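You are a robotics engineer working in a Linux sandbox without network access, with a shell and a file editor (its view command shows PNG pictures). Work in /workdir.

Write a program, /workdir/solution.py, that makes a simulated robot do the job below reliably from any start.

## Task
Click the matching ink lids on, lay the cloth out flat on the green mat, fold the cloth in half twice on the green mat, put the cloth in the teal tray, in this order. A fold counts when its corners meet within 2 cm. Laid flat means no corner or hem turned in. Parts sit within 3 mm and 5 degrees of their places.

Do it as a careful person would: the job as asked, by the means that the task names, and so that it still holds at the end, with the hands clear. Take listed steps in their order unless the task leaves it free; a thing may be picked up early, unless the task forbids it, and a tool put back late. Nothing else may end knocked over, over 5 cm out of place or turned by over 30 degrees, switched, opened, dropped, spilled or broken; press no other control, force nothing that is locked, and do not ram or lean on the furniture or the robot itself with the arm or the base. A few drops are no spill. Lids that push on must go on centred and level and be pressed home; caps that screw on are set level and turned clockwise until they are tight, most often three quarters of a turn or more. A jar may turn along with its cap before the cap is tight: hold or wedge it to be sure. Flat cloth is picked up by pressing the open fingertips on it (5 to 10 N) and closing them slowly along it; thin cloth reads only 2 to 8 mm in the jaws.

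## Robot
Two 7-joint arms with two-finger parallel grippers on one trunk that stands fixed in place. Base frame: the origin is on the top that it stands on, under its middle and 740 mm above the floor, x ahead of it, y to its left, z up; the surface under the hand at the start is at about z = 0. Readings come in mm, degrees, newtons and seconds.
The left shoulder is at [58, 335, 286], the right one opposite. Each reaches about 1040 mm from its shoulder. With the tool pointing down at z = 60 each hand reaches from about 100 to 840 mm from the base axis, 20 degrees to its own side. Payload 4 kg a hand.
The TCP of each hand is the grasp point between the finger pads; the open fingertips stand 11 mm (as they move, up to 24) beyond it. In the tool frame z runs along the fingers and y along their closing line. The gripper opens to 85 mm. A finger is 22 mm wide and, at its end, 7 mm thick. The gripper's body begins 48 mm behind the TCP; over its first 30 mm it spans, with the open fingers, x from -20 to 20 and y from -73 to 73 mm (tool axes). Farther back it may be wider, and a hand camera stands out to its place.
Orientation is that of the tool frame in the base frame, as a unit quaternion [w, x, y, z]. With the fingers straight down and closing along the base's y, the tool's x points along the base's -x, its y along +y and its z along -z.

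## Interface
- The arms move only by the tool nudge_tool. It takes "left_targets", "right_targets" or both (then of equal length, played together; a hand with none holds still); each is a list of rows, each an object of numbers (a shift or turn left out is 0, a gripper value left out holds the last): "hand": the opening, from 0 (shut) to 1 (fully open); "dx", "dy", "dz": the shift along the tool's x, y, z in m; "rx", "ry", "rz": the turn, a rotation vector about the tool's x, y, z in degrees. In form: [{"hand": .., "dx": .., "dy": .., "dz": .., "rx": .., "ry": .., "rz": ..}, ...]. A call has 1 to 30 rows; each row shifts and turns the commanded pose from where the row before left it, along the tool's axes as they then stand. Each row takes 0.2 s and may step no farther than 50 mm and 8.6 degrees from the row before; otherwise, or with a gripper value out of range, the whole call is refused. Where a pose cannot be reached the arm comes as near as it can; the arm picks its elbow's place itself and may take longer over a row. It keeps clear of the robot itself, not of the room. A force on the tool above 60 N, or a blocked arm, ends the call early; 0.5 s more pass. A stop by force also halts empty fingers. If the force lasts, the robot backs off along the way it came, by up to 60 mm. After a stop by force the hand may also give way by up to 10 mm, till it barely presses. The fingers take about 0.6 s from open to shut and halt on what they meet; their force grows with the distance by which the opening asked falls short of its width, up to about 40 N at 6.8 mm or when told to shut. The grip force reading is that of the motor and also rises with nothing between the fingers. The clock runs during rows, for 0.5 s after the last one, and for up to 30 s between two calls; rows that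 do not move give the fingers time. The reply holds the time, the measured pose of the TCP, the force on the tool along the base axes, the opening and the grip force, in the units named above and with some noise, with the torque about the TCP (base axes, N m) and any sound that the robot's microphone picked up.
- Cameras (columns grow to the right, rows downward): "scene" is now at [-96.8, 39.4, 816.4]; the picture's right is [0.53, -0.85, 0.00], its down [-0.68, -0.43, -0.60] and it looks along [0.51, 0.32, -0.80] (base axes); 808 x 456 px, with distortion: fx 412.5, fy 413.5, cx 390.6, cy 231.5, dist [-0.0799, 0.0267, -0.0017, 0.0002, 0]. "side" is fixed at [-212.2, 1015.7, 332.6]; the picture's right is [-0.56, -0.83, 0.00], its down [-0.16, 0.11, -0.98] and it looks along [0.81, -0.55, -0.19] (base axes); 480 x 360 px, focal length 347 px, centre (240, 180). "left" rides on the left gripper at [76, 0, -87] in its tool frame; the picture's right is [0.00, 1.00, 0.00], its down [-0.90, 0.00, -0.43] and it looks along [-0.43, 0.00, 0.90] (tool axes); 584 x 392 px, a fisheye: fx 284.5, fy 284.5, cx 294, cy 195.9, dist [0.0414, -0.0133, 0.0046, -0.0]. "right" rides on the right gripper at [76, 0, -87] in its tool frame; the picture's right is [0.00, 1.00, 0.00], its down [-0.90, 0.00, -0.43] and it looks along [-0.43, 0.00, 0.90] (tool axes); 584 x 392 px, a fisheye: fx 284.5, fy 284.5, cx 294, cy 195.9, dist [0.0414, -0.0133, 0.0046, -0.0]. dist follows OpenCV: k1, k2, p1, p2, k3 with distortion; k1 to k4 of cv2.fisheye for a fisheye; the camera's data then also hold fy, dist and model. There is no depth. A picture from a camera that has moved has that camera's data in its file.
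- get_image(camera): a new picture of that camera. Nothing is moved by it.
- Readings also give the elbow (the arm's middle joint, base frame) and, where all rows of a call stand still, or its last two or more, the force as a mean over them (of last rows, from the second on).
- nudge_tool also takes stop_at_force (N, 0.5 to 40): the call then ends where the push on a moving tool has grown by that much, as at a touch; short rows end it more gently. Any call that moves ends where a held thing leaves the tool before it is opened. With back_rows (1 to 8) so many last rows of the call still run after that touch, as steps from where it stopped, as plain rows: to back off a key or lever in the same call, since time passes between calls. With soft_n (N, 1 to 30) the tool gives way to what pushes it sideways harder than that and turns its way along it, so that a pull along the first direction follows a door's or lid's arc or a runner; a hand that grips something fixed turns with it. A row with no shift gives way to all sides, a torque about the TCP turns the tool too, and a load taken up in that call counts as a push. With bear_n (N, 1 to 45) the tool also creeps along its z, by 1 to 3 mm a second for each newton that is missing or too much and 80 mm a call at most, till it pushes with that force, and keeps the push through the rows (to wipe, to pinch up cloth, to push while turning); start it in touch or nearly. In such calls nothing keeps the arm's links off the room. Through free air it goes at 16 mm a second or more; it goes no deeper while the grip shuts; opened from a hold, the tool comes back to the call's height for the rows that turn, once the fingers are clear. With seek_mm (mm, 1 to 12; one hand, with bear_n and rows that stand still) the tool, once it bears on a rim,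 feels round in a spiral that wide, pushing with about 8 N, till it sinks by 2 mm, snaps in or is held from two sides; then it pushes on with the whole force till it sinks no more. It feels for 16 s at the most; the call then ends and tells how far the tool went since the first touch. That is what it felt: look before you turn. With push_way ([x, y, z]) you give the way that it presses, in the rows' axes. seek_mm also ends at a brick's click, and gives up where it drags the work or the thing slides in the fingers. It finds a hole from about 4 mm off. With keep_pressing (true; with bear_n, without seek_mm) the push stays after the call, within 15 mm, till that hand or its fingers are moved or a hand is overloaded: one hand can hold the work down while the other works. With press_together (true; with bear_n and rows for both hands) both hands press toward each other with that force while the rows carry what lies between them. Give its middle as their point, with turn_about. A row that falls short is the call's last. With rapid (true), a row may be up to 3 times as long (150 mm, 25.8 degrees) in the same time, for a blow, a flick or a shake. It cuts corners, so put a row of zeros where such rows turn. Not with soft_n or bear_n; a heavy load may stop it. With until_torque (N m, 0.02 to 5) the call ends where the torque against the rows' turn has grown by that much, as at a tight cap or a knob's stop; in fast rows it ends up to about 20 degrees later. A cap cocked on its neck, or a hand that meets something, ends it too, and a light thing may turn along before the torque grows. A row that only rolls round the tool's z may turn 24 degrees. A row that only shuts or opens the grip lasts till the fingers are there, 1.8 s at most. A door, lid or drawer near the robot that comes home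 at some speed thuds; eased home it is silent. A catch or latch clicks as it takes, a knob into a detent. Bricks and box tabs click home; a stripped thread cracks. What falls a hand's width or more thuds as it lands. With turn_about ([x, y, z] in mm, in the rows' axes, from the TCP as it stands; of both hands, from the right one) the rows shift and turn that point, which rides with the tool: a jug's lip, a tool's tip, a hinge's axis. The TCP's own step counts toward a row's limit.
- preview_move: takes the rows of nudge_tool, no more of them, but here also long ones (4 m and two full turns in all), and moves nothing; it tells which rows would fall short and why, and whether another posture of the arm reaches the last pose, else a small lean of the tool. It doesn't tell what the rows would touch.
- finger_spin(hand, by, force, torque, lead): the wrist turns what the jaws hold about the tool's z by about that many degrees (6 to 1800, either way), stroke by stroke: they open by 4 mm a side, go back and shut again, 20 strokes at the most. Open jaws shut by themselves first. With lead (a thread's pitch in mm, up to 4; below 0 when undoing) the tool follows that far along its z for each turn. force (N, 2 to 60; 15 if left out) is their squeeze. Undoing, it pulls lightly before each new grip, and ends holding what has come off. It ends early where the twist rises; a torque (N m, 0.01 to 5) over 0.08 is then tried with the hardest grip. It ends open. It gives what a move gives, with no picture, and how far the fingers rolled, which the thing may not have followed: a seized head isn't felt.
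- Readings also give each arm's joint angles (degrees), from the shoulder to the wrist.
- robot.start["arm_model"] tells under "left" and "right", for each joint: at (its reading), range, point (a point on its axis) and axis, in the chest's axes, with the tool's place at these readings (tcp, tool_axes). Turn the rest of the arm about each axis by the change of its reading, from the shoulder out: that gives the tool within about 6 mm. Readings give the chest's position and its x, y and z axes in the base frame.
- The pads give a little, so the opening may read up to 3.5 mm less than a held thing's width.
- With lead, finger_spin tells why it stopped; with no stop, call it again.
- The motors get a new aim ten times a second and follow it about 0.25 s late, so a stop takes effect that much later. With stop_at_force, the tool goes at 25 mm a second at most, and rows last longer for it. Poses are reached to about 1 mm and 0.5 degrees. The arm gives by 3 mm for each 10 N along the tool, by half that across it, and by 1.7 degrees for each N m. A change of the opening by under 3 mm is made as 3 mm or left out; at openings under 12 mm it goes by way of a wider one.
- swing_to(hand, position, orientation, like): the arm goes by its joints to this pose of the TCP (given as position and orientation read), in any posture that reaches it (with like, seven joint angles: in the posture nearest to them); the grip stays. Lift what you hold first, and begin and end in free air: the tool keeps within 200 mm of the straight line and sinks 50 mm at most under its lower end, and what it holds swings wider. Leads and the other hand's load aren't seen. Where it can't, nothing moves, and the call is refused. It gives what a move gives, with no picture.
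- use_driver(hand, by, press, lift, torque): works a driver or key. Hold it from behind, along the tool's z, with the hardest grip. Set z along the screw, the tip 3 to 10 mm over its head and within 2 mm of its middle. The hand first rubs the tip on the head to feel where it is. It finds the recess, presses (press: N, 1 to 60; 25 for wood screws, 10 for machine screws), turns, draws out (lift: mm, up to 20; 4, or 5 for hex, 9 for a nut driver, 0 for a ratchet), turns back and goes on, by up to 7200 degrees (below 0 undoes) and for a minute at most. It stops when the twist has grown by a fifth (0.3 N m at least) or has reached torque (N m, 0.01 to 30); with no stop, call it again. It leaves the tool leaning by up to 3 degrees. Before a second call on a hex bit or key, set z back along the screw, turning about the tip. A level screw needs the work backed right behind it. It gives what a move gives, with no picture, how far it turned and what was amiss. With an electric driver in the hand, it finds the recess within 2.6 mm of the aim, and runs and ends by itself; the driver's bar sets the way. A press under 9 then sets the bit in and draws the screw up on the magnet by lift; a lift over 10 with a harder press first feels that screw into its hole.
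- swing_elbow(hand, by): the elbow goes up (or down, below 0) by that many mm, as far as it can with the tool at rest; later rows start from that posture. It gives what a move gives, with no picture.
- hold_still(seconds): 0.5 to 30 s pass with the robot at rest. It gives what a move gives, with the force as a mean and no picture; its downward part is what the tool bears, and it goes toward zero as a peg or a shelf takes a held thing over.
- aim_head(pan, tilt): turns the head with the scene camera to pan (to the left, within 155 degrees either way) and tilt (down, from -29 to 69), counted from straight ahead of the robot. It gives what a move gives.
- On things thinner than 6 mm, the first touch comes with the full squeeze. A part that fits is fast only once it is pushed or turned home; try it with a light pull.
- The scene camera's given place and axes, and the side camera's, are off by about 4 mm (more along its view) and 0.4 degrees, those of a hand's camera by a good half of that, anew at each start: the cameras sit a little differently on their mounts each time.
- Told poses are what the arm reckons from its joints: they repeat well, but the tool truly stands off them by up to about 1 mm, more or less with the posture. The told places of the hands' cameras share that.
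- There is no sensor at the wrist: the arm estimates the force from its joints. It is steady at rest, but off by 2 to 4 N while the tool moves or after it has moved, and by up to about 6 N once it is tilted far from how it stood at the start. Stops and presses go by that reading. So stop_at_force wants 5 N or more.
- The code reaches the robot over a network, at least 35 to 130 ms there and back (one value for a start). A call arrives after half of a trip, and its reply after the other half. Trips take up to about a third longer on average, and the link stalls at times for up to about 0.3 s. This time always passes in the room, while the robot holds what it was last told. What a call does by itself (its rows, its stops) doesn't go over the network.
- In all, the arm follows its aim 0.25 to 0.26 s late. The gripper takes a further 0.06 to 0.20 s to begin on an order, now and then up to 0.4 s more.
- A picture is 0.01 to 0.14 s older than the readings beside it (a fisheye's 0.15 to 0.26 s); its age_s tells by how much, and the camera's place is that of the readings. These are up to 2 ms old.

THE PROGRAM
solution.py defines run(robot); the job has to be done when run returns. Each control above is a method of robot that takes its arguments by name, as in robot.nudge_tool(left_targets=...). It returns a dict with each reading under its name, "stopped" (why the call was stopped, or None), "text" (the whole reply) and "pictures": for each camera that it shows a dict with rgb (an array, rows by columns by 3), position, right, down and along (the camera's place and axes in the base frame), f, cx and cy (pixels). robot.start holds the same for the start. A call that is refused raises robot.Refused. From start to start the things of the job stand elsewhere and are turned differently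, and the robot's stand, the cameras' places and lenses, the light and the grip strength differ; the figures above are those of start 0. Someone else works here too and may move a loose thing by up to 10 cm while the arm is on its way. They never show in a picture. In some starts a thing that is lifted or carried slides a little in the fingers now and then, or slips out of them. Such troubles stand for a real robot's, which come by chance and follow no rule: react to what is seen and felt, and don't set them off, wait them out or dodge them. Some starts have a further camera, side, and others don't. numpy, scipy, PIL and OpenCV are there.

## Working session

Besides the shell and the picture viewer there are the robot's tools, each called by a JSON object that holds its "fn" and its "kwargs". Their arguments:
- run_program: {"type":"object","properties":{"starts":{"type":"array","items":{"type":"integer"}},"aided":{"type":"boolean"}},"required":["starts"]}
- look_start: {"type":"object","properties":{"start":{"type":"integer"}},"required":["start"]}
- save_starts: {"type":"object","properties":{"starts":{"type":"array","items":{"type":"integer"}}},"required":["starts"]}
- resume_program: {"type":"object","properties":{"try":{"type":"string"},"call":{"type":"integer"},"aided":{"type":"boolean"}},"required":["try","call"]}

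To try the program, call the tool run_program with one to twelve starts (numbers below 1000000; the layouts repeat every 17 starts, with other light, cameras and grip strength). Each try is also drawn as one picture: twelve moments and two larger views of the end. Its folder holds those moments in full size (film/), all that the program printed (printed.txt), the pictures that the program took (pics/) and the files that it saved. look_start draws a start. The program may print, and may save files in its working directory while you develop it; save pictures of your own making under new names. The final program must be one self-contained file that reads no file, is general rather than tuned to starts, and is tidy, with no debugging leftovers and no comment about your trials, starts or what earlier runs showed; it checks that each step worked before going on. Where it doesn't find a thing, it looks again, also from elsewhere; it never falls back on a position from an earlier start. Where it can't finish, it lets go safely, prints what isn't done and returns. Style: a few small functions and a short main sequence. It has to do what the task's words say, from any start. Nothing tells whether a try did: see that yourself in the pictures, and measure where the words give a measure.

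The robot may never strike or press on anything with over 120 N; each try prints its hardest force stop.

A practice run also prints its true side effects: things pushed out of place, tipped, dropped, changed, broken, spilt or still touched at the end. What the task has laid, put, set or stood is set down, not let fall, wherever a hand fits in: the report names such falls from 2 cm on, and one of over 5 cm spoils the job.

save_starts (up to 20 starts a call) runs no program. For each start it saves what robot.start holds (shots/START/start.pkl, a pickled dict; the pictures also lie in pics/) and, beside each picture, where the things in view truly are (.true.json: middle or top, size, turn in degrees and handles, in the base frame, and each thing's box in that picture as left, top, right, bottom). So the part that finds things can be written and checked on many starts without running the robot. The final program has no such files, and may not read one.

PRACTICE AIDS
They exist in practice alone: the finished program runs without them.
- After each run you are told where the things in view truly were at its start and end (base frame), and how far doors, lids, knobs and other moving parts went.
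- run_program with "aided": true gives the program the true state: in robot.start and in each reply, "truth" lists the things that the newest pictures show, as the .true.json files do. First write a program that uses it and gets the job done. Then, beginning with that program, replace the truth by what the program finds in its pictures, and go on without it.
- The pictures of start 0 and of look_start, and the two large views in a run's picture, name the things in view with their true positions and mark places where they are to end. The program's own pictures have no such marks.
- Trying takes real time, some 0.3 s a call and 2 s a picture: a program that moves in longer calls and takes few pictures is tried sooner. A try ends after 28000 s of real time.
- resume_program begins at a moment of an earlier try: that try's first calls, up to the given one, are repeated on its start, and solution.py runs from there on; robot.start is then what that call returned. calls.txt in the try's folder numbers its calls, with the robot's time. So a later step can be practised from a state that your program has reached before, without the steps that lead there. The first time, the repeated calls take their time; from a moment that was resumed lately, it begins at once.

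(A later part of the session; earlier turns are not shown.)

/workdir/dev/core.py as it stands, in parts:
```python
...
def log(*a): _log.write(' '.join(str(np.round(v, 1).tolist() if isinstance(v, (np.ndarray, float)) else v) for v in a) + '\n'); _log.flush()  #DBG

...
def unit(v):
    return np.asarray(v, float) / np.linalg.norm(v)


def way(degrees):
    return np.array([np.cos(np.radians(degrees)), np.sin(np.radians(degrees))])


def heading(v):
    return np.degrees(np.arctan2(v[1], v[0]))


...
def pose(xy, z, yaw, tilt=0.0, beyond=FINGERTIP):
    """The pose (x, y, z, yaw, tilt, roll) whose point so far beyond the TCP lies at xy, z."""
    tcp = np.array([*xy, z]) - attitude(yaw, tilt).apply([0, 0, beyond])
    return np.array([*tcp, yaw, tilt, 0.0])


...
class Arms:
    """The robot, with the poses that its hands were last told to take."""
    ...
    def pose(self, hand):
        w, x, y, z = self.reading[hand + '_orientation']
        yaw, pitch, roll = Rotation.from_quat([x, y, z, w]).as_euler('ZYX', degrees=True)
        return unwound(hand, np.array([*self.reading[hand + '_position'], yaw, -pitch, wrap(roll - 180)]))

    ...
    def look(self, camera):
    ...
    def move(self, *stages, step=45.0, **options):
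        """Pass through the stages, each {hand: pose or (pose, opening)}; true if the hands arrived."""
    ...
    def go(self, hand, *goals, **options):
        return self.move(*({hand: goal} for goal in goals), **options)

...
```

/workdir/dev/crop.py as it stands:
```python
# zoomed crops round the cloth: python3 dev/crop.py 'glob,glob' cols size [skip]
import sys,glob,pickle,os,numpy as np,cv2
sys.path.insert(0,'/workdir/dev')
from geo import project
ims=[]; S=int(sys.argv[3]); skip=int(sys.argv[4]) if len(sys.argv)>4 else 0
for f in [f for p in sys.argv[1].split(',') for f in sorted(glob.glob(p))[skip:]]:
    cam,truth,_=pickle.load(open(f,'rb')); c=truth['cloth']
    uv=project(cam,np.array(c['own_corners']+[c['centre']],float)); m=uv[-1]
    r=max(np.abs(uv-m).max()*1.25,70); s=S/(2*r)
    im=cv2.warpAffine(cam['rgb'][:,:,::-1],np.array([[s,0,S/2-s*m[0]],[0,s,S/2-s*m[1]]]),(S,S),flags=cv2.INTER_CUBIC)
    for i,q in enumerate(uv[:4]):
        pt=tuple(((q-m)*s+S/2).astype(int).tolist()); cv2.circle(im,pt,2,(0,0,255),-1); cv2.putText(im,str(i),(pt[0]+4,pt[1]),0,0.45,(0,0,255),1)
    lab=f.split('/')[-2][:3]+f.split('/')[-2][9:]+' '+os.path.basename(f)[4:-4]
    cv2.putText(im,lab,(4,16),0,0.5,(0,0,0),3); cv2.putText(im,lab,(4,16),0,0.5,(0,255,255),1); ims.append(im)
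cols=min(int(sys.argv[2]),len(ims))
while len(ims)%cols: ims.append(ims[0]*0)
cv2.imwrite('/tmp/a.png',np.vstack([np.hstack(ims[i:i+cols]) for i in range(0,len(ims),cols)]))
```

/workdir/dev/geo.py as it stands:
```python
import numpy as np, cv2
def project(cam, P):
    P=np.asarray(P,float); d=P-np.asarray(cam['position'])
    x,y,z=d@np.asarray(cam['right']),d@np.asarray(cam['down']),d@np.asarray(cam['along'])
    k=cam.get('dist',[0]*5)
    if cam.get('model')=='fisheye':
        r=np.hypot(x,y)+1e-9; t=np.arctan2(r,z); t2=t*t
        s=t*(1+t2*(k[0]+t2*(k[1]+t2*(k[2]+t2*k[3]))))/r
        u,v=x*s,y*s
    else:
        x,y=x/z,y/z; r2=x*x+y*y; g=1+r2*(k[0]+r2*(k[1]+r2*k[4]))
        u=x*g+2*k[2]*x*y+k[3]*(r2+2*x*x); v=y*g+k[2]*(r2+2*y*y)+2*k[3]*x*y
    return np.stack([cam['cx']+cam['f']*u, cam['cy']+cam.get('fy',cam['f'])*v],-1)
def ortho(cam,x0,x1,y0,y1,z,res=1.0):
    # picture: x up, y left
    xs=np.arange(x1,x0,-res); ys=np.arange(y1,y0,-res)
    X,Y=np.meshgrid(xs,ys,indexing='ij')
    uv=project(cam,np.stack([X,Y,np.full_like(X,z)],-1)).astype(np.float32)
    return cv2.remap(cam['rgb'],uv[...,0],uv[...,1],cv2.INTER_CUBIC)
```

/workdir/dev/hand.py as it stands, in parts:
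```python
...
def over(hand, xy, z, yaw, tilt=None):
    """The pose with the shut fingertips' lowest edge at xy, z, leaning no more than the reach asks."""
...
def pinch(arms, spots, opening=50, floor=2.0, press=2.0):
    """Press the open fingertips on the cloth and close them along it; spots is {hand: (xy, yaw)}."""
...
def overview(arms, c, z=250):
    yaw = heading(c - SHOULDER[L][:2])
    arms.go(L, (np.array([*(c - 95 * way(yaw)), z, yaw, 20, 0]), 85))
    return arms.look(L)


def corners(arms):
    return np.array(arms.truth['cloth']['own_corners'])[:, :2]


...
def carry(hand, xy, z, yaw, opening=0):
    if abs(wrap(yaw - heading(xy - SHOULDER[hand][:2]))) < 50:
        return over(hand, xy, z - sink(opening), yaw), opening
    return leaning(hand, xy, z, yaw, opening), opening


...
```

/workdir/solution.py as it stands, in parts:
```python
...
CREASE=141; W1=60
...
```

View /tmp/a.png

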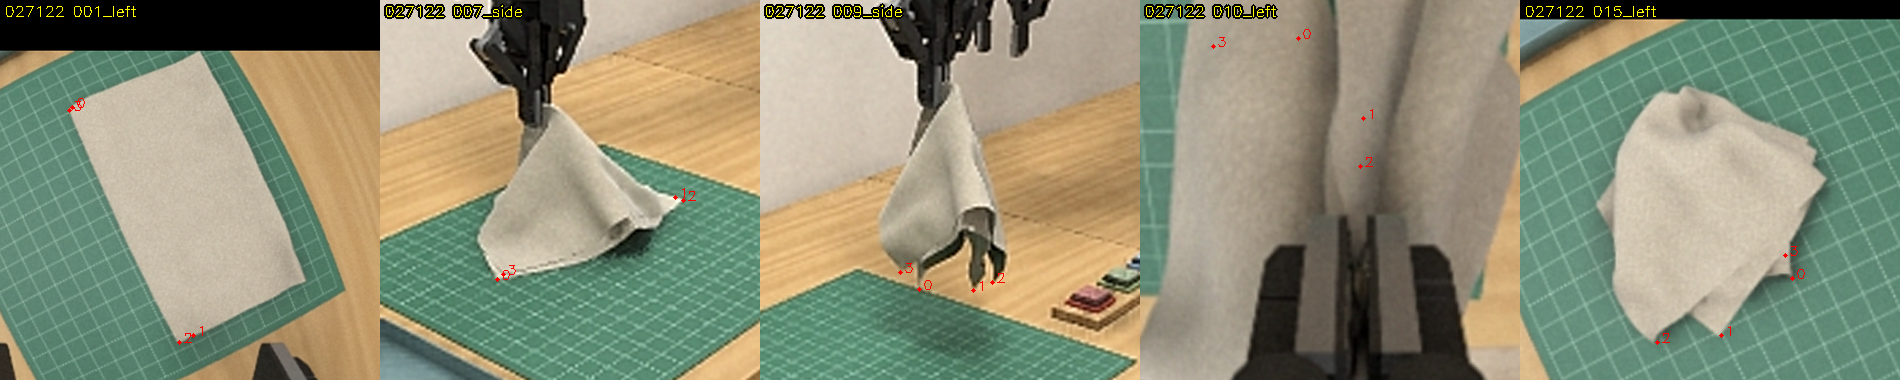

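```bash
cd /workdir; for i in 020 021 022 023 024; do echo == $i; sed -n '/^def run/,$p' runs/${i}_start122/solution.py | grep -v "^$" | cut -c1-170 | head -24; grep "picture\|GRIP" runs/${i}_start122/log.txt | cut -c1-150; done 2>&1 | head -170; python3 dev/crop.py 'runs/020_start122/look*,runs/021_start122/look*,runs/022_start122/look*,runs/023_start122/look*,runs/024_start122/look*' 7 270 1
```

```text
== 020
def run(robot):
    b = Arms(robot)
    b.look(L)
    k = corners(b)
    hem0, hem1 = (k[1] + k[2]) / 2, (k[0] + k[3]) / 2
    e = unit(hem1 - hem0); n = np.array([-e[1], e[0]])
    P = {L: hem0 - 60 * n + 42 * e}
    yaw = heading(e) - 90
    b.go(L, over(L, P[L], 100, yaw))
    log('GRIP', edge_pinch(b, {L: (P[L], heading(-e), yaw)}))
    b.look(L)
    k = corners(b)
    fold_hem(b, P, yaw, e, ((k[0] + k[3]) / 2 - P[L]) @ e, short=55, top=12, brush=11)
    overview(b, M)
    k = corners(b)
    hem = k.mean(0)
    crease = hem - 135 * e - 70 * n
    P = {L: crease + 42 * e}
    b.go(L, over(L, P[L], 100, yaw))
    log('GRIP', edge_pinch(b, {L: (P[L], heading(-e), yaw)}, 55))
    b.look(L)
    b.go(L, carry(L, P[L], 60, yaw), carry(L, P[L] + 60 * e, 180, yaw), step=30)
    b.look('side')
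    u = way(45)
[1] picture left [[721.0, 632.0, 3.0], [530.0, 431.0, 4.0], [518.0, 443.0, 3.0], [717.0, 634.0, 3.0]] 0.5 19.0
GRIP [4.2]
[6] picture left [[721.0, 632.0, 3.0], [554.0, 431.0, 16.0], [535.0, 443.0, 22.0], [717.0, 633.0, 3.0]] 0.5 28.0
[12] picture left [[721.0, 632.0, 3.0], [718.0, 606.0, 38.0], [728.0, 645.0, 8.0], [717.0, 634.0, 4.0]] 0.3 57.0
GRIP [6.8]
[17] picture left [[723.0, 636.0, 3.0], [721.0, 613.0, 37.0], [730.0, 650.0, 7.0], [719.0, 637.0, 4.0]] 0.2 52.0
[19] picture side [[707.0, 578.0, 48.0], [736.0, 622.0, 82.0], [720.0, 621.0, 52.0], [704.0, 581.0, 51.0]] 0.1 205.0
[21] picture side [[860.0, 884.0, 37.0], [879.0, 932.0, 73.0], [872.0, 919.0, 40.0], [861.0, 891.0, 41.0]] 0.1 192.0
[23] picture side [[866.0, 817.0, 5.0], [837.0, 894.0, 21.0], [855.0, 913.0, 11.0], [856.0, 900.0, 5.0]] 0.2 45.0
[27] picture left [[860.0, 809.0, 5.0], [834.0, 889.0, 18.0], [853.0, 908.0, 9.0], [853.0, 899.0, 5.0]] 0.2 43.0
== 021
def run(robot):
    b = Arms(robot)
    b.look(L)
    k = corners(b)
    hem0, hem1 = (k[1] + k[2]) / 2, (k[0] + k[3]) / 2
    e = unit(hem1 - hem0); n = np.array([-e[1], e[0]])
    P = {L: hem0 - INSET * n + BITE * e}
    yaw = heading(e) - 90
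    b.move({L: over(L, P[L], 100, yaw), R: (pose(A(-230, -300), 130, 85, 55), 85)})
    log('GRIP', edge_pinch(b, {L: (P[L], heading(-e), yaw)}, BITE + 10))
    at = lambda d, z, w=0: carry(L, P[L] + d * e, z, yaw, w)
    if MODE == 'flip':
        span = (hem1 - P[L]) @ e - BITE - 12
        b.go(L, *(at(span * (1 - np.cos(t)) / 2, 12 + 90 * np.sin(t)) for t in np.linspace(0, np.pi, 17)[1:]))
        b.look(R)
        b.go(L, at(span + 10, 11, 20))
        b.look(R)
        b.go(L, at(span + 15 + 45, 11, 30), step=10)
        b.look(R)
        b.go(L, at(span + 15 + 45, 70, 30))
    else:
        b.go(L, at(0, 60), at(60, 200), at(-10, 275), step=30)
        b.look(R)
        b.go(L, at(-40, 255), at(20, 235), at(130, 150), step=20)
[1] picture left [[721.0, 632.0, 3.0], [530.0, 431.0, 4.0], [518.0, 443.0, 3.0], [717.0, 634.0, 3.0]] 0.5 19.0
GRIP [1.9]
[7] picture right [[721.0, 631.0, 3.0], [564.0, 516.0, 3.0], [678.0, 558.0, 31.0], [711.0, 630.0, 3.0]] 0.3 40.0
[9] picture right [[721.0, 631.0, 3.0], [563.0, 519.0, 3.0], [675.0, 560.0, 29.0], [711.0, 630.0, 3.0]] 0.3 40.0
[11] picture right [[721.0, 631.0, 3.0], [563.0, 519.0, 3.0], [676.0, 565.0, 32.0], [711.0, 630.0, 3.0]] 0.3 39.0
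[14] picture left [[721.0, 631.0, 3.0], [563.0, 519.0, 3.0], [676.0, 565.0, 32.0], [711.0, 630.0, 3.0]] 0.3 39.0
[15] picture right [[721.0, 631.0, 3.0], [563.0, 519.0, 3.0], [676.0, 565.0, 32.0], [711.0, 630.0, 3.0]] 0.3 39.0
== 022
def run(robot):
    b = Arms(robot)
    b.look(L)
    k = corners(b)
    hem0, hem1 = (k[1] + k[2]) / 2, (k[0] + k[3]) / 2
    e = unit(hem1 - hem0); n = np.array([-e[1], e[0]])
    P = {L: hem0 - INSET * n + BITE * e}
    yaw = heading(e) - 90
    b.move({L: over(L, P[L], 100, yaw), R: (pose(A(-230, -300), 130, 85, 55), 85)})
    log('GRIP', edge_pinch(b, {L: (P[L], heading(-e), yaw)}, BITE + 10))
    at = lambda d, z, w=0: carry(L, P[L] + d * e, z, yaw, w)
    if MODE == 'flip':
        span = (hem1 - P[L]) @ e - BITE - 12
        b.go(L, *(at(span * (1 - np.cos(t)) / 2, 12 + 90 * np.sin(t)) for t in np.linspace(0, np.pi, 17)[1:]))
        b.look(R)
        b.go(L, at(span + 10, 11, 20))
        b.look(R)
        b.go(L, at(span + 15 + 45, 11, 30), step=10)
        b.look(R)
        b.go(L, at(span + 15 + 45, 70, 30))
    else:
        b.go(L, at(0, 60), at(60, 200), at(-10, 275), step=30)
        b.look(R)
        b.go(L, at(-40, 255), at(20, 235), at(130, 150), step=20)
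[1] picture left [[721.0, 632.0, 3.0], [530.0, 431.0, 4.0], [518.0, 443.0, 3.0], [717.0, 634.0, 3.0]] 0.5 19.0
GRIP [2.3]
[7] picture right [[510.0, 442.0, 33.0], [550.0, 403.0, 275.0], [526.0, 410.0, 289.0], [547.0, 461.0, 36.0]] 0.1 295.0
[9] picture right [[518.0, 463.0, 9.0], [649.0, 502.0, 148.0], [623.0, 521.0, 168.0], [557.0, 476.0, 3.0]] 0.3 172.0
[11] picture right [[517.0, 462.0, 9.0], [564.0, 455.0, 6.0], [548.0, 463.0, 9.0], [557.0, 475.0, 3.0]] 0.3 44.0
[15] picture left [[517.0, 463.0, 7.0], [555.0, 460.0, 5.0], [541.0, 468.0, 5.0], [557.0, 475.0, 3.0]] 0.3 41.0
[16] picture right [[517.0, 463.0, 7.0], [555.0, 460.0, 5.0], [541.0, 468.0, 5.0], [557.0, 475.0, 3.0]] 0.3 41.0
== 023
def run(robot):
    b = Arms(robot)
    b.look(L)
    k = corners(b)
    hem0, hem1 = (k[1] + k[2]) / 2, (k[0] + k[3]) / 2
    e = unit(hem1 - hem0); n = np.array([-e[1], e[0]])
    P = {L: hem0 - INSET * n + BITE * e}
    yaw = heading(e) - 90
    b.go(L, over(L, P[L], 100, yaw))
    log('GRIP', edge_pinch(b, {L: (P[L], heading(-e), yaw)}, BITE + 10))
    b.look(L)
    at = lambda d, z, w=0: carry(L, P[L] + d * e, z, yaw, w)
    span = (hem1 - P[L]) @ e - SHORT
    b.go(L, *(at(span * (1 - np.cos(t)) / 2, 12 + H * np.sin(t)) for t in np.linspace(0, np.pi, 17)[1:]))
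    b.look(L)
    b.go(L, at(span + 12, BRUSH, 24))
    b.go(L, at(span + 15 + 35, BRUSH, 30), step=10)
    b.look(L)
    b.go(L, at(span + 15 + 70, BRUSH, 30), step=10)
    b.look(L)
    b.go(L, at(span + 15 + 70, 70, 30))
    overview(b, M + 50 * way(20))
[1] picture left [[721.0, 632.0, 3.0], [530.0, 431.0, 4.0], [518.0, 443.0, 3.0], [717.0, 634.0, 3.0]] 0.5 19.0
GRIP [8.4]
[6] picture left [[721.0, 632.0, 3.0], [568.0, 453.0, 18.0], [546.0, 459.0, 33.0], [717.0, 633.0, 3.0]] 0.5 33.0
[8] picture left [[721.0, 632.0, 3.0], [613.0, 527.0, 9.0], [664.0, 579.0, 40.0], [717.0, 633.0, 3.0]] 0.3 44.0
[11] picture left [[721.0, 632.0, 3.0], [624.0, 535.0, 24.0], [718.0, 632.0, 29.0], [717.0, 634.0, 4.0]] 0.3 52.0
[13] picture left [[721.0, 632.0, 3.0], [622.0, 532.0, 22.0], [732.0, 639.0, 6.0], [717.0, 634.0, 4.0]] 0.3 52.0
[16] picture left [[721.0, 632.0, 3.0], [621.0, 531.0, 20.0], [731.0, 637.0, 15.0], [717.0, 634.0, 4.0]] 0.3 52.0
== 024
def run(robot):
    b = Arms(robot)
    b.look(L)
    k = corners(b)
    hem0, hem1 = (k[1] + k[2]) / 2, (k[0] + k[3]) / 2
    e = unit(hem1 - hem0); n = np.array([-e[1], e[0]])
    P = {L: hem0 - INSET * n + BITE * e}
    yaw = heading(e) - 90
    b.go(L, over(L, P[L], 100, yaw))
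    log('GRIP', edge_pinch(b, {L: (P[L], heading(-e), yaw)}, BITE + 10))
    b.look(L)
    at = lambda d, z, w=0: carry(L, P[L] + d * e, z, yaw, w)
    span = (hem1 - P[L]) @ e - SHORT
    b.go(L, *(at(span * (1 - np.cos(t)) / 2, 12 + H * np.sin(t)) for t in np.linspace(0, np.pi, 17)[1:]))
    b.look(L)
    b.go(L, at(span + 12, BRUSH, 24))
    b.go(L, at(span + 15 + 35, BRUSH, 30), step=10)
    b.look(L)
    b.go(L, at(span + 15 + 70, BRUSH, 30), step=10)
    b.look(L)
    b.go(L, at(span + 15 + 70, 70, 30))
    overview(b, M + 50 * way(20))
[1] picture left [[721.0, 632.0, 3.0], [530.0, 431.0, 4.0], [518.0, 443.0, 3.0], [717.0, 634.0, 3.0]] 0.5 19.0
GRIP [3.4]
[6] picture left [[721.0, 632.0, 3.0], [557.0, 430.0, 10.0], [537.0, 449.0, 34.0], [708.0, 627.0, 4.0]] 0.4 35.0
[8] picture left [[721.0, 631.0, 3.0], [672.0, 555.0, 17.0], [657.0, 568.0, 43.0], [701.0, 623.0, 3.0]] 0.2 55.0
[11] picture left [[721.0, 632.0, 3.0], [704.0, 593.0, 29.0], [720.0, 656.0, 27.0], [701.0, 624.0, 4.0]] 0.2 46.0
[13] picture left [[721.0, 631.0, 3.0], [730.0, 621.0, 29.0], [769.0, 677.0, 34.0], [703.0, 625.0, 5.0]] 0.2 45.0
[16] picture left [[721.0, 631.0, 3.0], [736.0, 635.0, 48.0], [774.0, 680.0, 33.0], [703.0, 625.0, 5.0]] 0.2 55.0
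```

View /tmp/a.png

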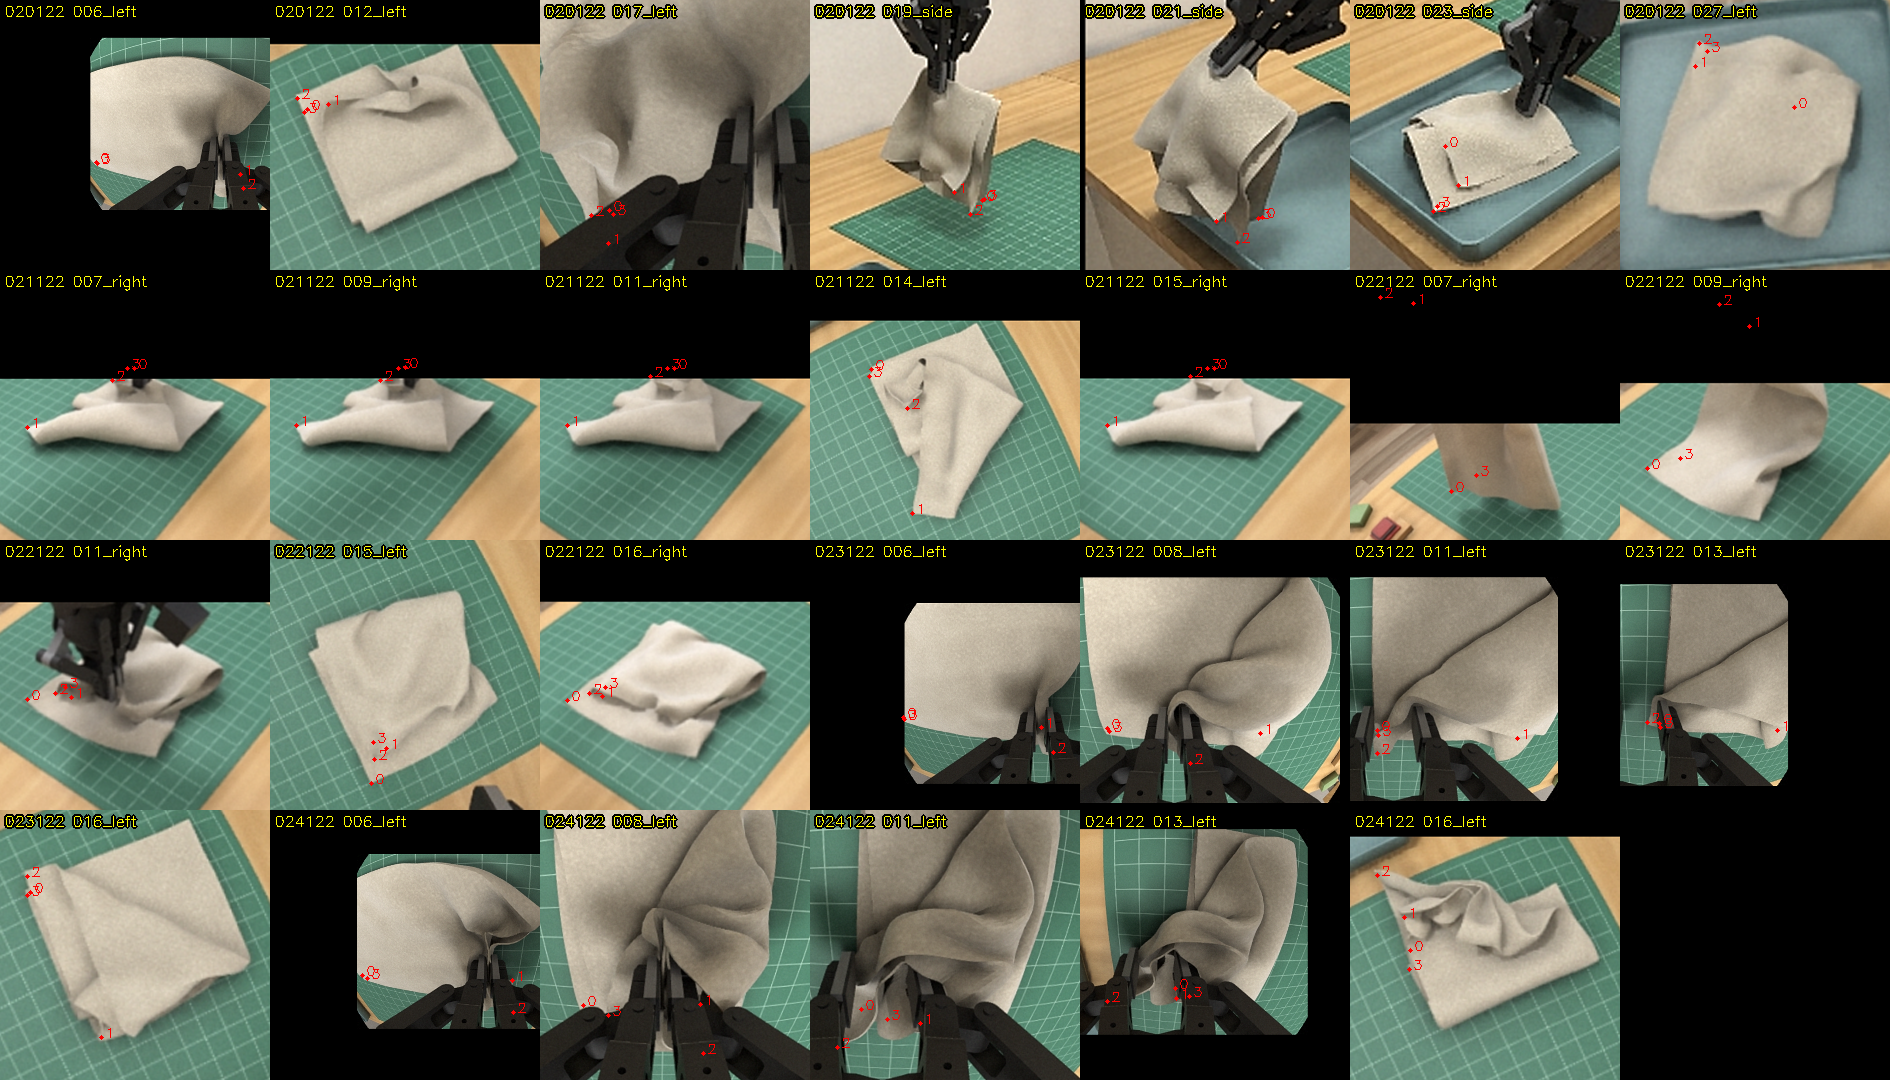

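```bash
cd /workdir; grep "picture\|GRIP" runs/026_start122/log.txt | cut -c1-150; cat > dev/e8.py <<'E'

M = np.array([641., 535.]); T = np.array([822., 819.])

def run(robot):
    b = Arms(robot)
    b.look(L)
    k = corners(b)
    hem0, hem1 = (k[1] + k[2]) / 2, (k[0] + k[3]) / 2
    e = unit(hem1 - hem0); n = np.array([-e[1], e[0]])
    mid = (hem0 + hem1) / 2
    yaw = heading(e) - 90
    C = mid - CREASE * n
    b.go(L, over(L, C, 100, yaw))
    log('GRIP', pinch(b, {L: (C, yaw)}, W1, floor=3))
    at = lambda d, s, z, w=0: carry(L, C + d * e + s * n, z, yaw, w)
    b.go(L, at(0, PULL, LIFT), step=20)
    b.look('side')
    b.go(L, at(0, BACK, DOWN), step=15)
    b.go(L, at(0, BACK, DOWN, 30))
    b.go(L, at(0, BACK, 100, 30))
    b.look('side')
    overview(b, M)
    P = mid - Y2 * n
    b.go(L, over(L, P, 100, yaw))
    log('GRIP', pinch(b, {L: (P, yaw)}, W2, floor=HOVER, press=0))
    b.look('side')
    at = lambda d, z, w=0: carry(L, P + d * e, z, yaw, w)
    b.go(L, at(0, 60), at(-110, 150), step=30)
    b.look('side')
    b.go(L, at(-120, 125), at(-50, 100), at(40, 50), at(110, 12), step=20)
    b.go(L, at(110, 12, 30))
    b.go(L, at(150, 14, 30), step=10)
    b.go(L, at(150, 70, 30))
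    overview(b, M)
E
(cat dev/core.py dev/hand.py; echo "CREASE=144; W1=60; PULL=30; LIFT=100; BACK=10; DOWN=35; Y2=72; W2=60; HOVER=14"; cat dev/e8.py) > solution.py
cat > dev/last.sh <<'E'
cd /workdir; d=$(ls -d runs/* | tail -1); grep "picture\|GRIP" $d/log.txt | cut -c1-200; python3 dev/crop.py "$d/look*" ${1:-4} ${2:-380} ${3:-1}; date
E
```

```text
[1] picture left [[735.0, 606.0, 3.0], [553.0, 417.0, 4.0], [540.0, 428.0, 3.0], [733.0, 599.0, 5.0]] 0.4 42.0
GRIP [3.4]
[6] picture left [[726.0, 597.0, 3.0], [560.0, 431.0, 4.0], [550.0, 450.0, 3.0], [723.0, 578.0, 8.0]] 0.4 48.0
[8] picture side [[584.0, 461.0, 43.0], [564.0, 444.0, 41.0], [539.0, 431.0, 51.0], [593.0, 456.0, 62.0]] 0.1 198.0
[13] picture left [[588.0, 481.0, 3.0], [584.0, 468.0, 7.0], [576.0, 479.0, 3.0], [631.0, 499.0, 3.0]] 0.2 60.0
GRIP [3.4]
[18] picture left [[589.0, 483.0, 3.0], [584.0, 471.0, 7.0], [577.0, 482.0, 3.0], [633.0, 499.0, 3.0]] 0.2 67.0
[20] picture side [[651.0, 508.0, 83.0], [638.0, 504.0, 84.0], [619.0, 510.0, 86.0], [660.0, 487.0, 103.0]] 0.1 239.0
[22] picture side [[897.0, 859.0, 77.0], [913.0, 856.0, 82.0], [945.0, 854.0, 93.0], [902.0, 883.0, 95.0]] 0.2 207.0
[27] picture left [[844.0, 803.0, 5.0], [861.0, 803.0, 5.0], [888.0, 790.0, 5.0], [829.0, 797.0, 5.0]] 0.2 51.0
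```

{"fn": "resume_program", "kwargs": {"try": "019_start122", "call": 63, "aided": true}}

```text
start 122: the program ran to its end; ended at 198 s after 26 calls; force stops 0; side effects: none; picture: runs/028_start122/film.png
truly, at the start (base frame, mm): ink pad block middle [356.0, 371.0, 13.0], turned -134.0 degrees; red ink pad lid middle [211.0, 338.0, 8.0], turned -61.0 degrees; green ink pad lid middle [330.0, 474.0, 8.0], turned -105.0 degrees; blue ink pad lid middle [279.0, 420.0, 8.0], turned 149.0 degrees; cloth middle [541.0, 203.0, 19.0], its own corners [[579.0, 148.0, 1.0], [493.0, 109.0, 1.0], [429.0, 236.0, 1.0], [623.0, 327.0, 4.0]], 33% lying open; green mat top [641.0, 535.0, 2.0], turned -135.0 degrees; cloth tray top [822.0, 819.0, 4.0], turned -135.0 degrees
truly, at the end (base frame, mm): ink pad block middle [356.0, 371.0, 13.0], turned -134.0 degrees; red ink pad lid middle [211.0, 338.0, 8.0], turned -61.0 degrees; green ink pad lid middle [330.0, 474.0, 8.0], turned -105.0 degrees; blue ink pad lid middle [279.0, 420.0, 8.0], turned 149.0 degrees; cloth middle [735.0, 551.0, 8.0], its own corners [[642.0, 525.0, 3.0], [630.0, 532.0, 5.0], [630.0, 546.0, 6.0], [660.0, 546.0, 3.0]], 27% lying open; green mat top [641.0, 535.0, 2.0], turned -135.0 degrees; cloth tray top [822.0, 819.0, 4.0], turned -135.0 degrees
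```

```bash
bash /workdir/dev/last.sh 6 320
```

```text
[1] picture left [[721.0, 632.0, 3.0], [530.0, 431.0, 4.0], [518.0, 443.0, 3.0], [717.0, 634.0, 3.0]] 0.5 19.0
GRIP [8.7]
[7] picture side [[741.0, 593.0, 3.0], [562.0, 421.0, 3.0], [556.0, 424.0, 3.0], [731.0, 583.0, 5.0]] 0.3 121.0
[11] picture side [[740.0, 593.0, 3.0], [562.0, 421.0, 3.0], [557.0, 422.0, 3.0], [731.0, 583.0, 5.0]] 0.3 66.0
[13] picture left [[740.0, 593.0, 3.0], [562.0, 421.0, 3.0], [557.0, 422.0, 3.0], [731.0, 583.0, 5.0]] 0.3 66.0
GRIP [3.4]
[18] picture side [[728.0, 582.0, 3.0], [563.0, 424.0, 5.0], [560.0, 432.0, 6.0], [714.0, 574.0, 9.0]] 0.3 67.0
[20] picture side [[577.0, 443.0, 32.0], [552.0, 441.0, 29.0], [534.0, 423.0, 38.0], [576.0, 449.0, 58.0]] 0.1 203.0
[26] picture left [[642.0, 525.0, 3.0], [630.0, 532.0, 5.0], [630.0, 546.0, 6.0], [660.0, 546.0, 3.0]] 0.3 37.0
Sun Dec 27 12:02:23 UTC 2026
```

View /tmp/a.png

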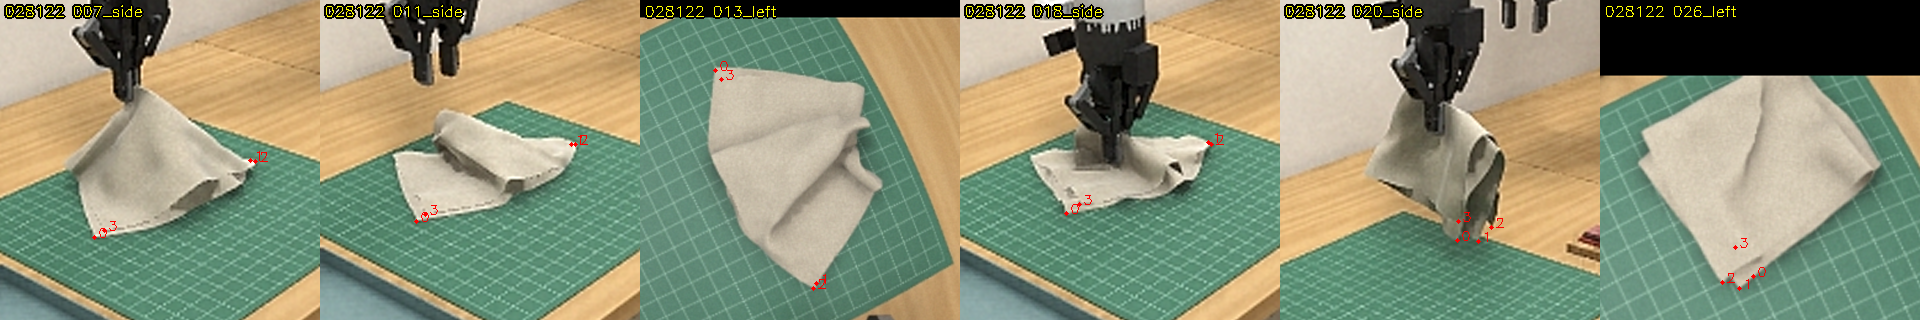

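```bash
cd /workdir; cat > dev/e9.py <<'E'

M = np.array([641., 535.]); T = np.array([822., 819.])
A = lambda a, bb: M + a * way(45) + bb * way(135)

def run(robot):
    b = Arms(robot)
    b.look(L)
    k = corners(b)
    hem0, hem1 = (k[1] + k[2]) / 2, (k[0] + k[3]) / 2
    e = unit(hem1 - hem0); n = np.array([-e[1], e[0]])
    mid = (hem0 + hem1) / 2
    yaw = heading(e) - 90
    C = mid - CREASE * n
    b.go(L, over(L, C, 100, yaw))
    log('GRIP', pinch(b, {L: (C, yaw)}, W1, floor=3))
    b.go(L, carry(L, C + 30 * n, 100, yaw), carry(L, C + 70 * n, 200, yaw), step=25)
    b.look('side')
    H = A(0, -60)
    b.move({L: carry(L, H, 220, 50), R: (pose(H - 260 * way(50), 170, 50, 70), 85)}, step=25)
    b.look('side'); b.look(R)
    b.go(L, carry(L, H, 220, 140), step=25)
    b.look('side'); b.look(R)
    b.go(L, carry(L, H, 220, 50), step=25)
    b.look('side'); b.look(R)
E
(cat dev/core.py dev/hand.py; echo "CREASE=144; W1=45"; cat dev/e9.py) > solution.py
```

```text
(no output)
```

{"fn": "resume_program", "kwargs": {"try": "019_start122", "call": 63, "aided": true}}

```text
start 122: the program ran to its end; ended at 160 s after 16 calls; force stops 0; side effects: stamp cloth is still touched; picture: runs/029_start122/film.png
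truly, at the start (base frame, mm): ink pad block middle [356.0, 371.0, 13.0], turned -134.0 degrees; red ink pad lid middle [211.0, 338.0, 8.0], turned -61.0 degrees; green ink pad lid middle [330.0, 474.0, 8.0], turned -105.0 degrees; blue ink pad lid middle [279.0, 420.0, 8.0], turned 149.0 degrees; cloth middle [541.0, 203.0, 19.0], its own corners [[579.0, 148.0, 1.0], [493.0, 109.0, 1.0], [429.0, 236.0, 1.0], [623.0, 327.0, 4.0]], 33% lying open; green mat top [641.0, 535.0, 2.0], turned -135.0 degrees; cloth tray top [822.0, 819.0, 4.0], turned -135.0 degrees
truly, at the end (base frame, mm): ink pad block middle [356.0, 371.0, 13.0], turned -134.0 degrees; red ink pad lid middle [211.0, 338.0, 8.0], turned -61.0 degrees; green ink pad lid middle [330.0, 474.0, 8.0], turned -105.0 degrees; blue ink pad lid middle [279.0, 420.0, 8.0], turned 149.0 degrees; cloth middle [670.0, 478.0, 129.0], its own corners [[659.0, 503.0, 4.0], [698.0, 472.0, 20.0], [682.0, 441.0, 63.0], [634.0, 501.0, 70.0]], 13% lying open; green mat top [641.0, 535.0, 2.0], turned -135.0 degrees; cloth tray top [822.0, 819.0, 4.0], turned -135.0 degrees; teal tray middle [822.0, 819.0, 13.0], turned -135.0 degrees
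```

```bash
bash /workdir/dev/last.sh 4 420; tail -12 /workdir/runs/029*/log.txt | cut -c1-250
```

```text
[1] picture left [[721.0, 632.0, 3.0], [530.0, 431.0, 4.0], [518.0, 443.0, 3.0], [717.0, 634.0, 3.0]] 0.5 19.0
GRIP [8.0]
[7] picture side [[700.0, 533.0, 3.0], [642.0, 500.0, 11.0], [633.0, 463.0, 50.0], [656.0, 525.0, 50.0]] 0.1 217.0
[9] picture side [[658.0, 505.0, 5.0], [698.0, 476.0, 21.0], [690.0, 444.0, 65.0], [636.0, 495.0, 70.0]] 0.1 237.0
[10] picture right [[655.0, 504.0, 5.0], [696.0, 477.0, 21.0], [689.0, 443.0, 65.0], [634.0, 493.0, 70.0]] 0.1 237.0
[12] picture side [[679.0, 464.0, 3.0], [704.0, 507.0, 20.0], [736.0, 493.0, 63.0], [679.0, 442.0, 70.0]] 0.1 236.0
[13] picture right [[677.0, 463.0, 4.0], [706.0, 505.0, 20.0], [735.0, 493.0, 63.0], [678.0, 441.0, 70.0]] 0.1 236.0
[15] picture side [[661.0, 499.0, 3.0], [699.0, 469.0, 21.0], [683.0, 440.0, 64.0], [636.0, 500.0, 70.0]] 0.1 237.0
[16] picture right [[660.0, 502.0, 4.0], [698.0, 472.0, 20.0], [683.0, 441.0, 63.0], [634.0, 501.0, 70.0]] 0.1 237.0
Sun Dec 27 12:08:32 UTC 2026
GRIP [8.0]
[6] t=149.8 l n=10 p=[675.4, 482.5, 223.7, -44.4, 0.2, -0.2] F=[1.1, -0.2, -1.1] w=1.5 gf=45.2 
[7] picture side [[700.0, 533.0, 3.0], [642.0, 500.0, 11.0], [633.0, 463.0, 50.0], [656.0, 525.0, 50.0]] 0.1 217.0
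[8] t=153.1 l n=12 p=[684.5, 492.3, 244.2, 50.2, -0.0, -0.1] F=[0.4, 0.6, -1.5] w=1.5 gf=44.3 r n=12 p=[501.8, 276.1, 178.4, 50.7, 69.9, -0.5] F=[-2.1, -1.9, -2.7] w=85.1 gf=0.0 
[9] picture side [[658.0, 505.0, 5.0], [698.0, 476.0, 21.0], [690.0, 444.0, 65.0], [636.0, 495.0, 70.0]] 0.1 237.0
[10] picture right [[655.0, 504.0, 5.0], [696.0, 477.0, 21.0], [689.0, 443.0, 65.0], [634.0, 493.0, 70.0]] 0.1 237.0
[11] t=156.5 l n=12 p=[684.5, 492.2, 243.6, 139.8, -0.2, -0.1] F=[-0.5, 0.5, -0.5] w=1.5 gf=44.7 
[12] picture side [[679.0, 464.0, 3.0], [704.0, 507.0, 20.0], [736.0, 493.0, 63.0], [679.0, 442.0, 70.0]] 0.1 236.0
[13] picture right [[677.0, 463.0, 4.0], [706.0, 505.0, 20.0], [735.0, 493.0, 63.0], [678.0, 441.0, 70.0]] 0.1 236.0
[14] t=159.9 l n=12 p=[684.9, 492.1, 243.8, 50.1, -0.0, -0.1] F=[1.9, 0.6, -0.4] w=1.5 gf=45.2 
[15] picture side [[661.0, 499.0, 3.0], [699.0, 469.0, 21.0], [683.0, 440.0, 64.0], [636.0, 500.0, 70.0]] 0.1 237.0
[16] picture right [[660.0, 502.0, 4.0], [698.0, 472.0, 20.0], [683.0, 441.0, 63.0], [634.0, 501.0, 70.0]] 0.1 237.0
```

View /tmp/a.png

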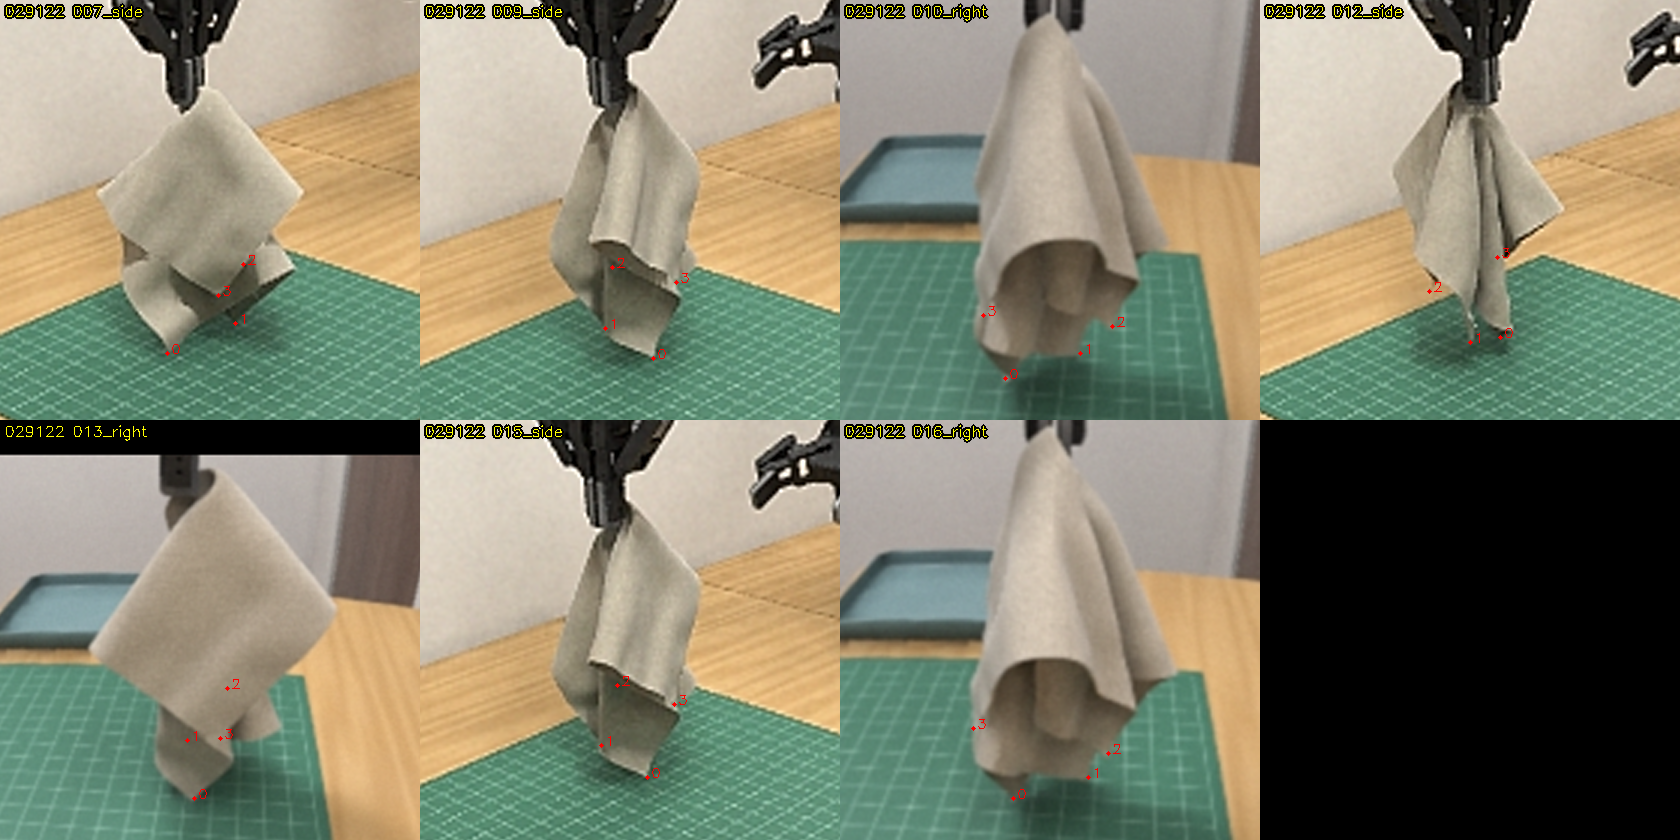

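```bash
cd /workdir; cat > dev/e9.py <<'E'

M = np.array([641., 535.]); T = np.array([822., 819.])
A = lambda a, bb: M + a * way(45) + bb * way(135)

def run(robot):
    b = Arms(robot)
    b.look(L)
    k = corners(b)
    hem0, hem1 = (k[1] + k[2]) / 2, (k[0] + k[3]) / 2
    e = unit(hem1 - hem0); n = np.array([-e[1], e[0]])
    mid = (hem0 + hem1) / 2
    yaw = heading(e) - 90
    C = mid - Y * n
    b.go(L, over(L, C, 100, yaw))
    log('GRIP', pinch(b, {L: (C, yaw)}, W1, floor=3, press=PRESS))
    b.look(L)
    at = lambda d, z, w=0: carry(L, C + d * e, z, yaw, w)
    b.go(L, at(0, 60), at(0, 150), step=30)
    b.look('side')
E
(cat dev/core.py dev/hand.py; echo "Y=70; W1=60; PRESS=9"; cat dev/e9.py) > solution.py
```

```text
(no output)
```

{"fn": "resume_program", "kwargs": {"try": "019_start122", "call": 63, "aided": true}}

```text
start 122: the program ran to its end; ended at 144 s after 8 calls; force stops 0; side effects: stamp cloth is still touched; picture: runs/030_start122/film.png
truly, at the start (base frame, mm): ink pad block middle [356.0, 371.0, 13.0], turned -134.0 degrees; red ink pad lid middle [211.0, 338.0, 8.0], turned -61.0 degrees; green ink pad lid middle [330.0, 474.0, 8.0], turned -105.0 degrees; blue ink pad lid middle [279.0, 420.0, 8.0], turned 149.0 degrees; cloth middle [541.0, 203.0, 19.0], its own corners [[579.0, 148.0, 1.0], [493.0, 109.0, 1.0], [429.0, 236.0, 1.0], [623.0, 327.0, 4.0]], 33% lying open; green mat top [641.0, 535.0, 2.0], turned -135.0 degrees; cloth tray top [822.0, 819.0, 4.0], turned -135.0 degrees
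truly, at the end (base frame, mm): ink pad block middle [356.0, 371.0, 13.0], turned -134.0 degrees; red ink pad lid middle [211.0, 338.0, 8.0], turned -61.0 degrees; green ink pad lid middle [330.0, 474.0, 8.0], turned -105.0 degrees; blue ink pad lid middle [279.0, 420.0, 8.0], turned 149.0 degrees; cloth middle [665.0, 496.0, 65.0], its own corners [[740.0, 611.0, 3.0], [535.0, 430.0, 3.0], [635.0, 542.0, 22.0], [637.0, 538.0, 27.0]], 30% lying open; green mat top [641.0, 535.0, 2.0], turned -135.0 degrees; cloth tray top [822.0, 819.0, 4.0], turned -135.0 degrees; teal tray middle [822.0, 819.0, 13.0], turned -135.0 degrees
```

```bash
bash /workdir/dev/last.sh 4 420; tail -12 /workdir/runs/030*/log.txt | cut -c1-250
```

```text
[1] picture left [[721.0, 632.0, 3.0], [530.0, 431.0, 4.0], [518.0, 443.0, 3.0], [717.0, 634.0, 3.0]] 0.5 19.0
GRIP [1.9]
[6] picture left [[721.0, 632.0, 3.0], [531.0, 432.0, 4.0], [535.0, 452.0, 5.0], [708.0, 618.0, 5.0]] 0.5 34.0
[8] picture side [[740.0, 611.0, 3.0], [535.0, 430.0, 3.0], [634.0, 541.0, 22.0], [638.0, 539.0, 27.0]] 0.3 166.0
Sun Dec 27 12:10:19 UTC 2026
[1] picture left [[721.0, 632.0, 3.0], [530.0, 431.0, 4.0], [518.0, 443.0, 3.0], [717.0, 634.0, 3.0]] 0.5 19.0
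[2] t=136.2 l n=9 p=[672.1, 485.5, 123.3, -44.7, 0.0, -0.1] F=[1.0, -0.4, -0.9] w=85.1 gf=0.1 
[3] t=137.2 l n=2 p=[671.8, 486.4, 76.4, -44.7, -0.1, -0.0] F=[-0.1, -0.7, -0.4] w=60.4 gf=0.1 
[4] t=138.5 l n=4 p=[672.9, 486.4, 22.0, -44.7, 0.0, -0.1] F=[-3.3, 0.2, 15.4] w=61.6 gf=5.2 
[5] t=142.0 l n=11 p=[674.7, 485.1, 27.8, -44.6, 0.2, 0.3] F=[-2.1, 0.3, 14.6] w=1.9 gf=44.5 
GRIP [1.9]
[6] picture left [[721.0, 632.0, 3.0], [531.0, 432.0, 4.0], [535.0, 452.0, 5.0], [708.0, 618.0, 5.0]] 0.5 34.0
[7] t=143.9 l n=6 p=[671.7, 486.0, 173.8, -44.5, 0.0, -0.1] F=[0.3, 2.0, -1.9] w=1.9 gf=44.6 
[8] picture side [[740.0, 611.0, 3.0], [535.0, 430.0, 3.0], [634.0, 541.0, 22.0], [638.0, 539.0, 27.0]] 0.3 166.0
```

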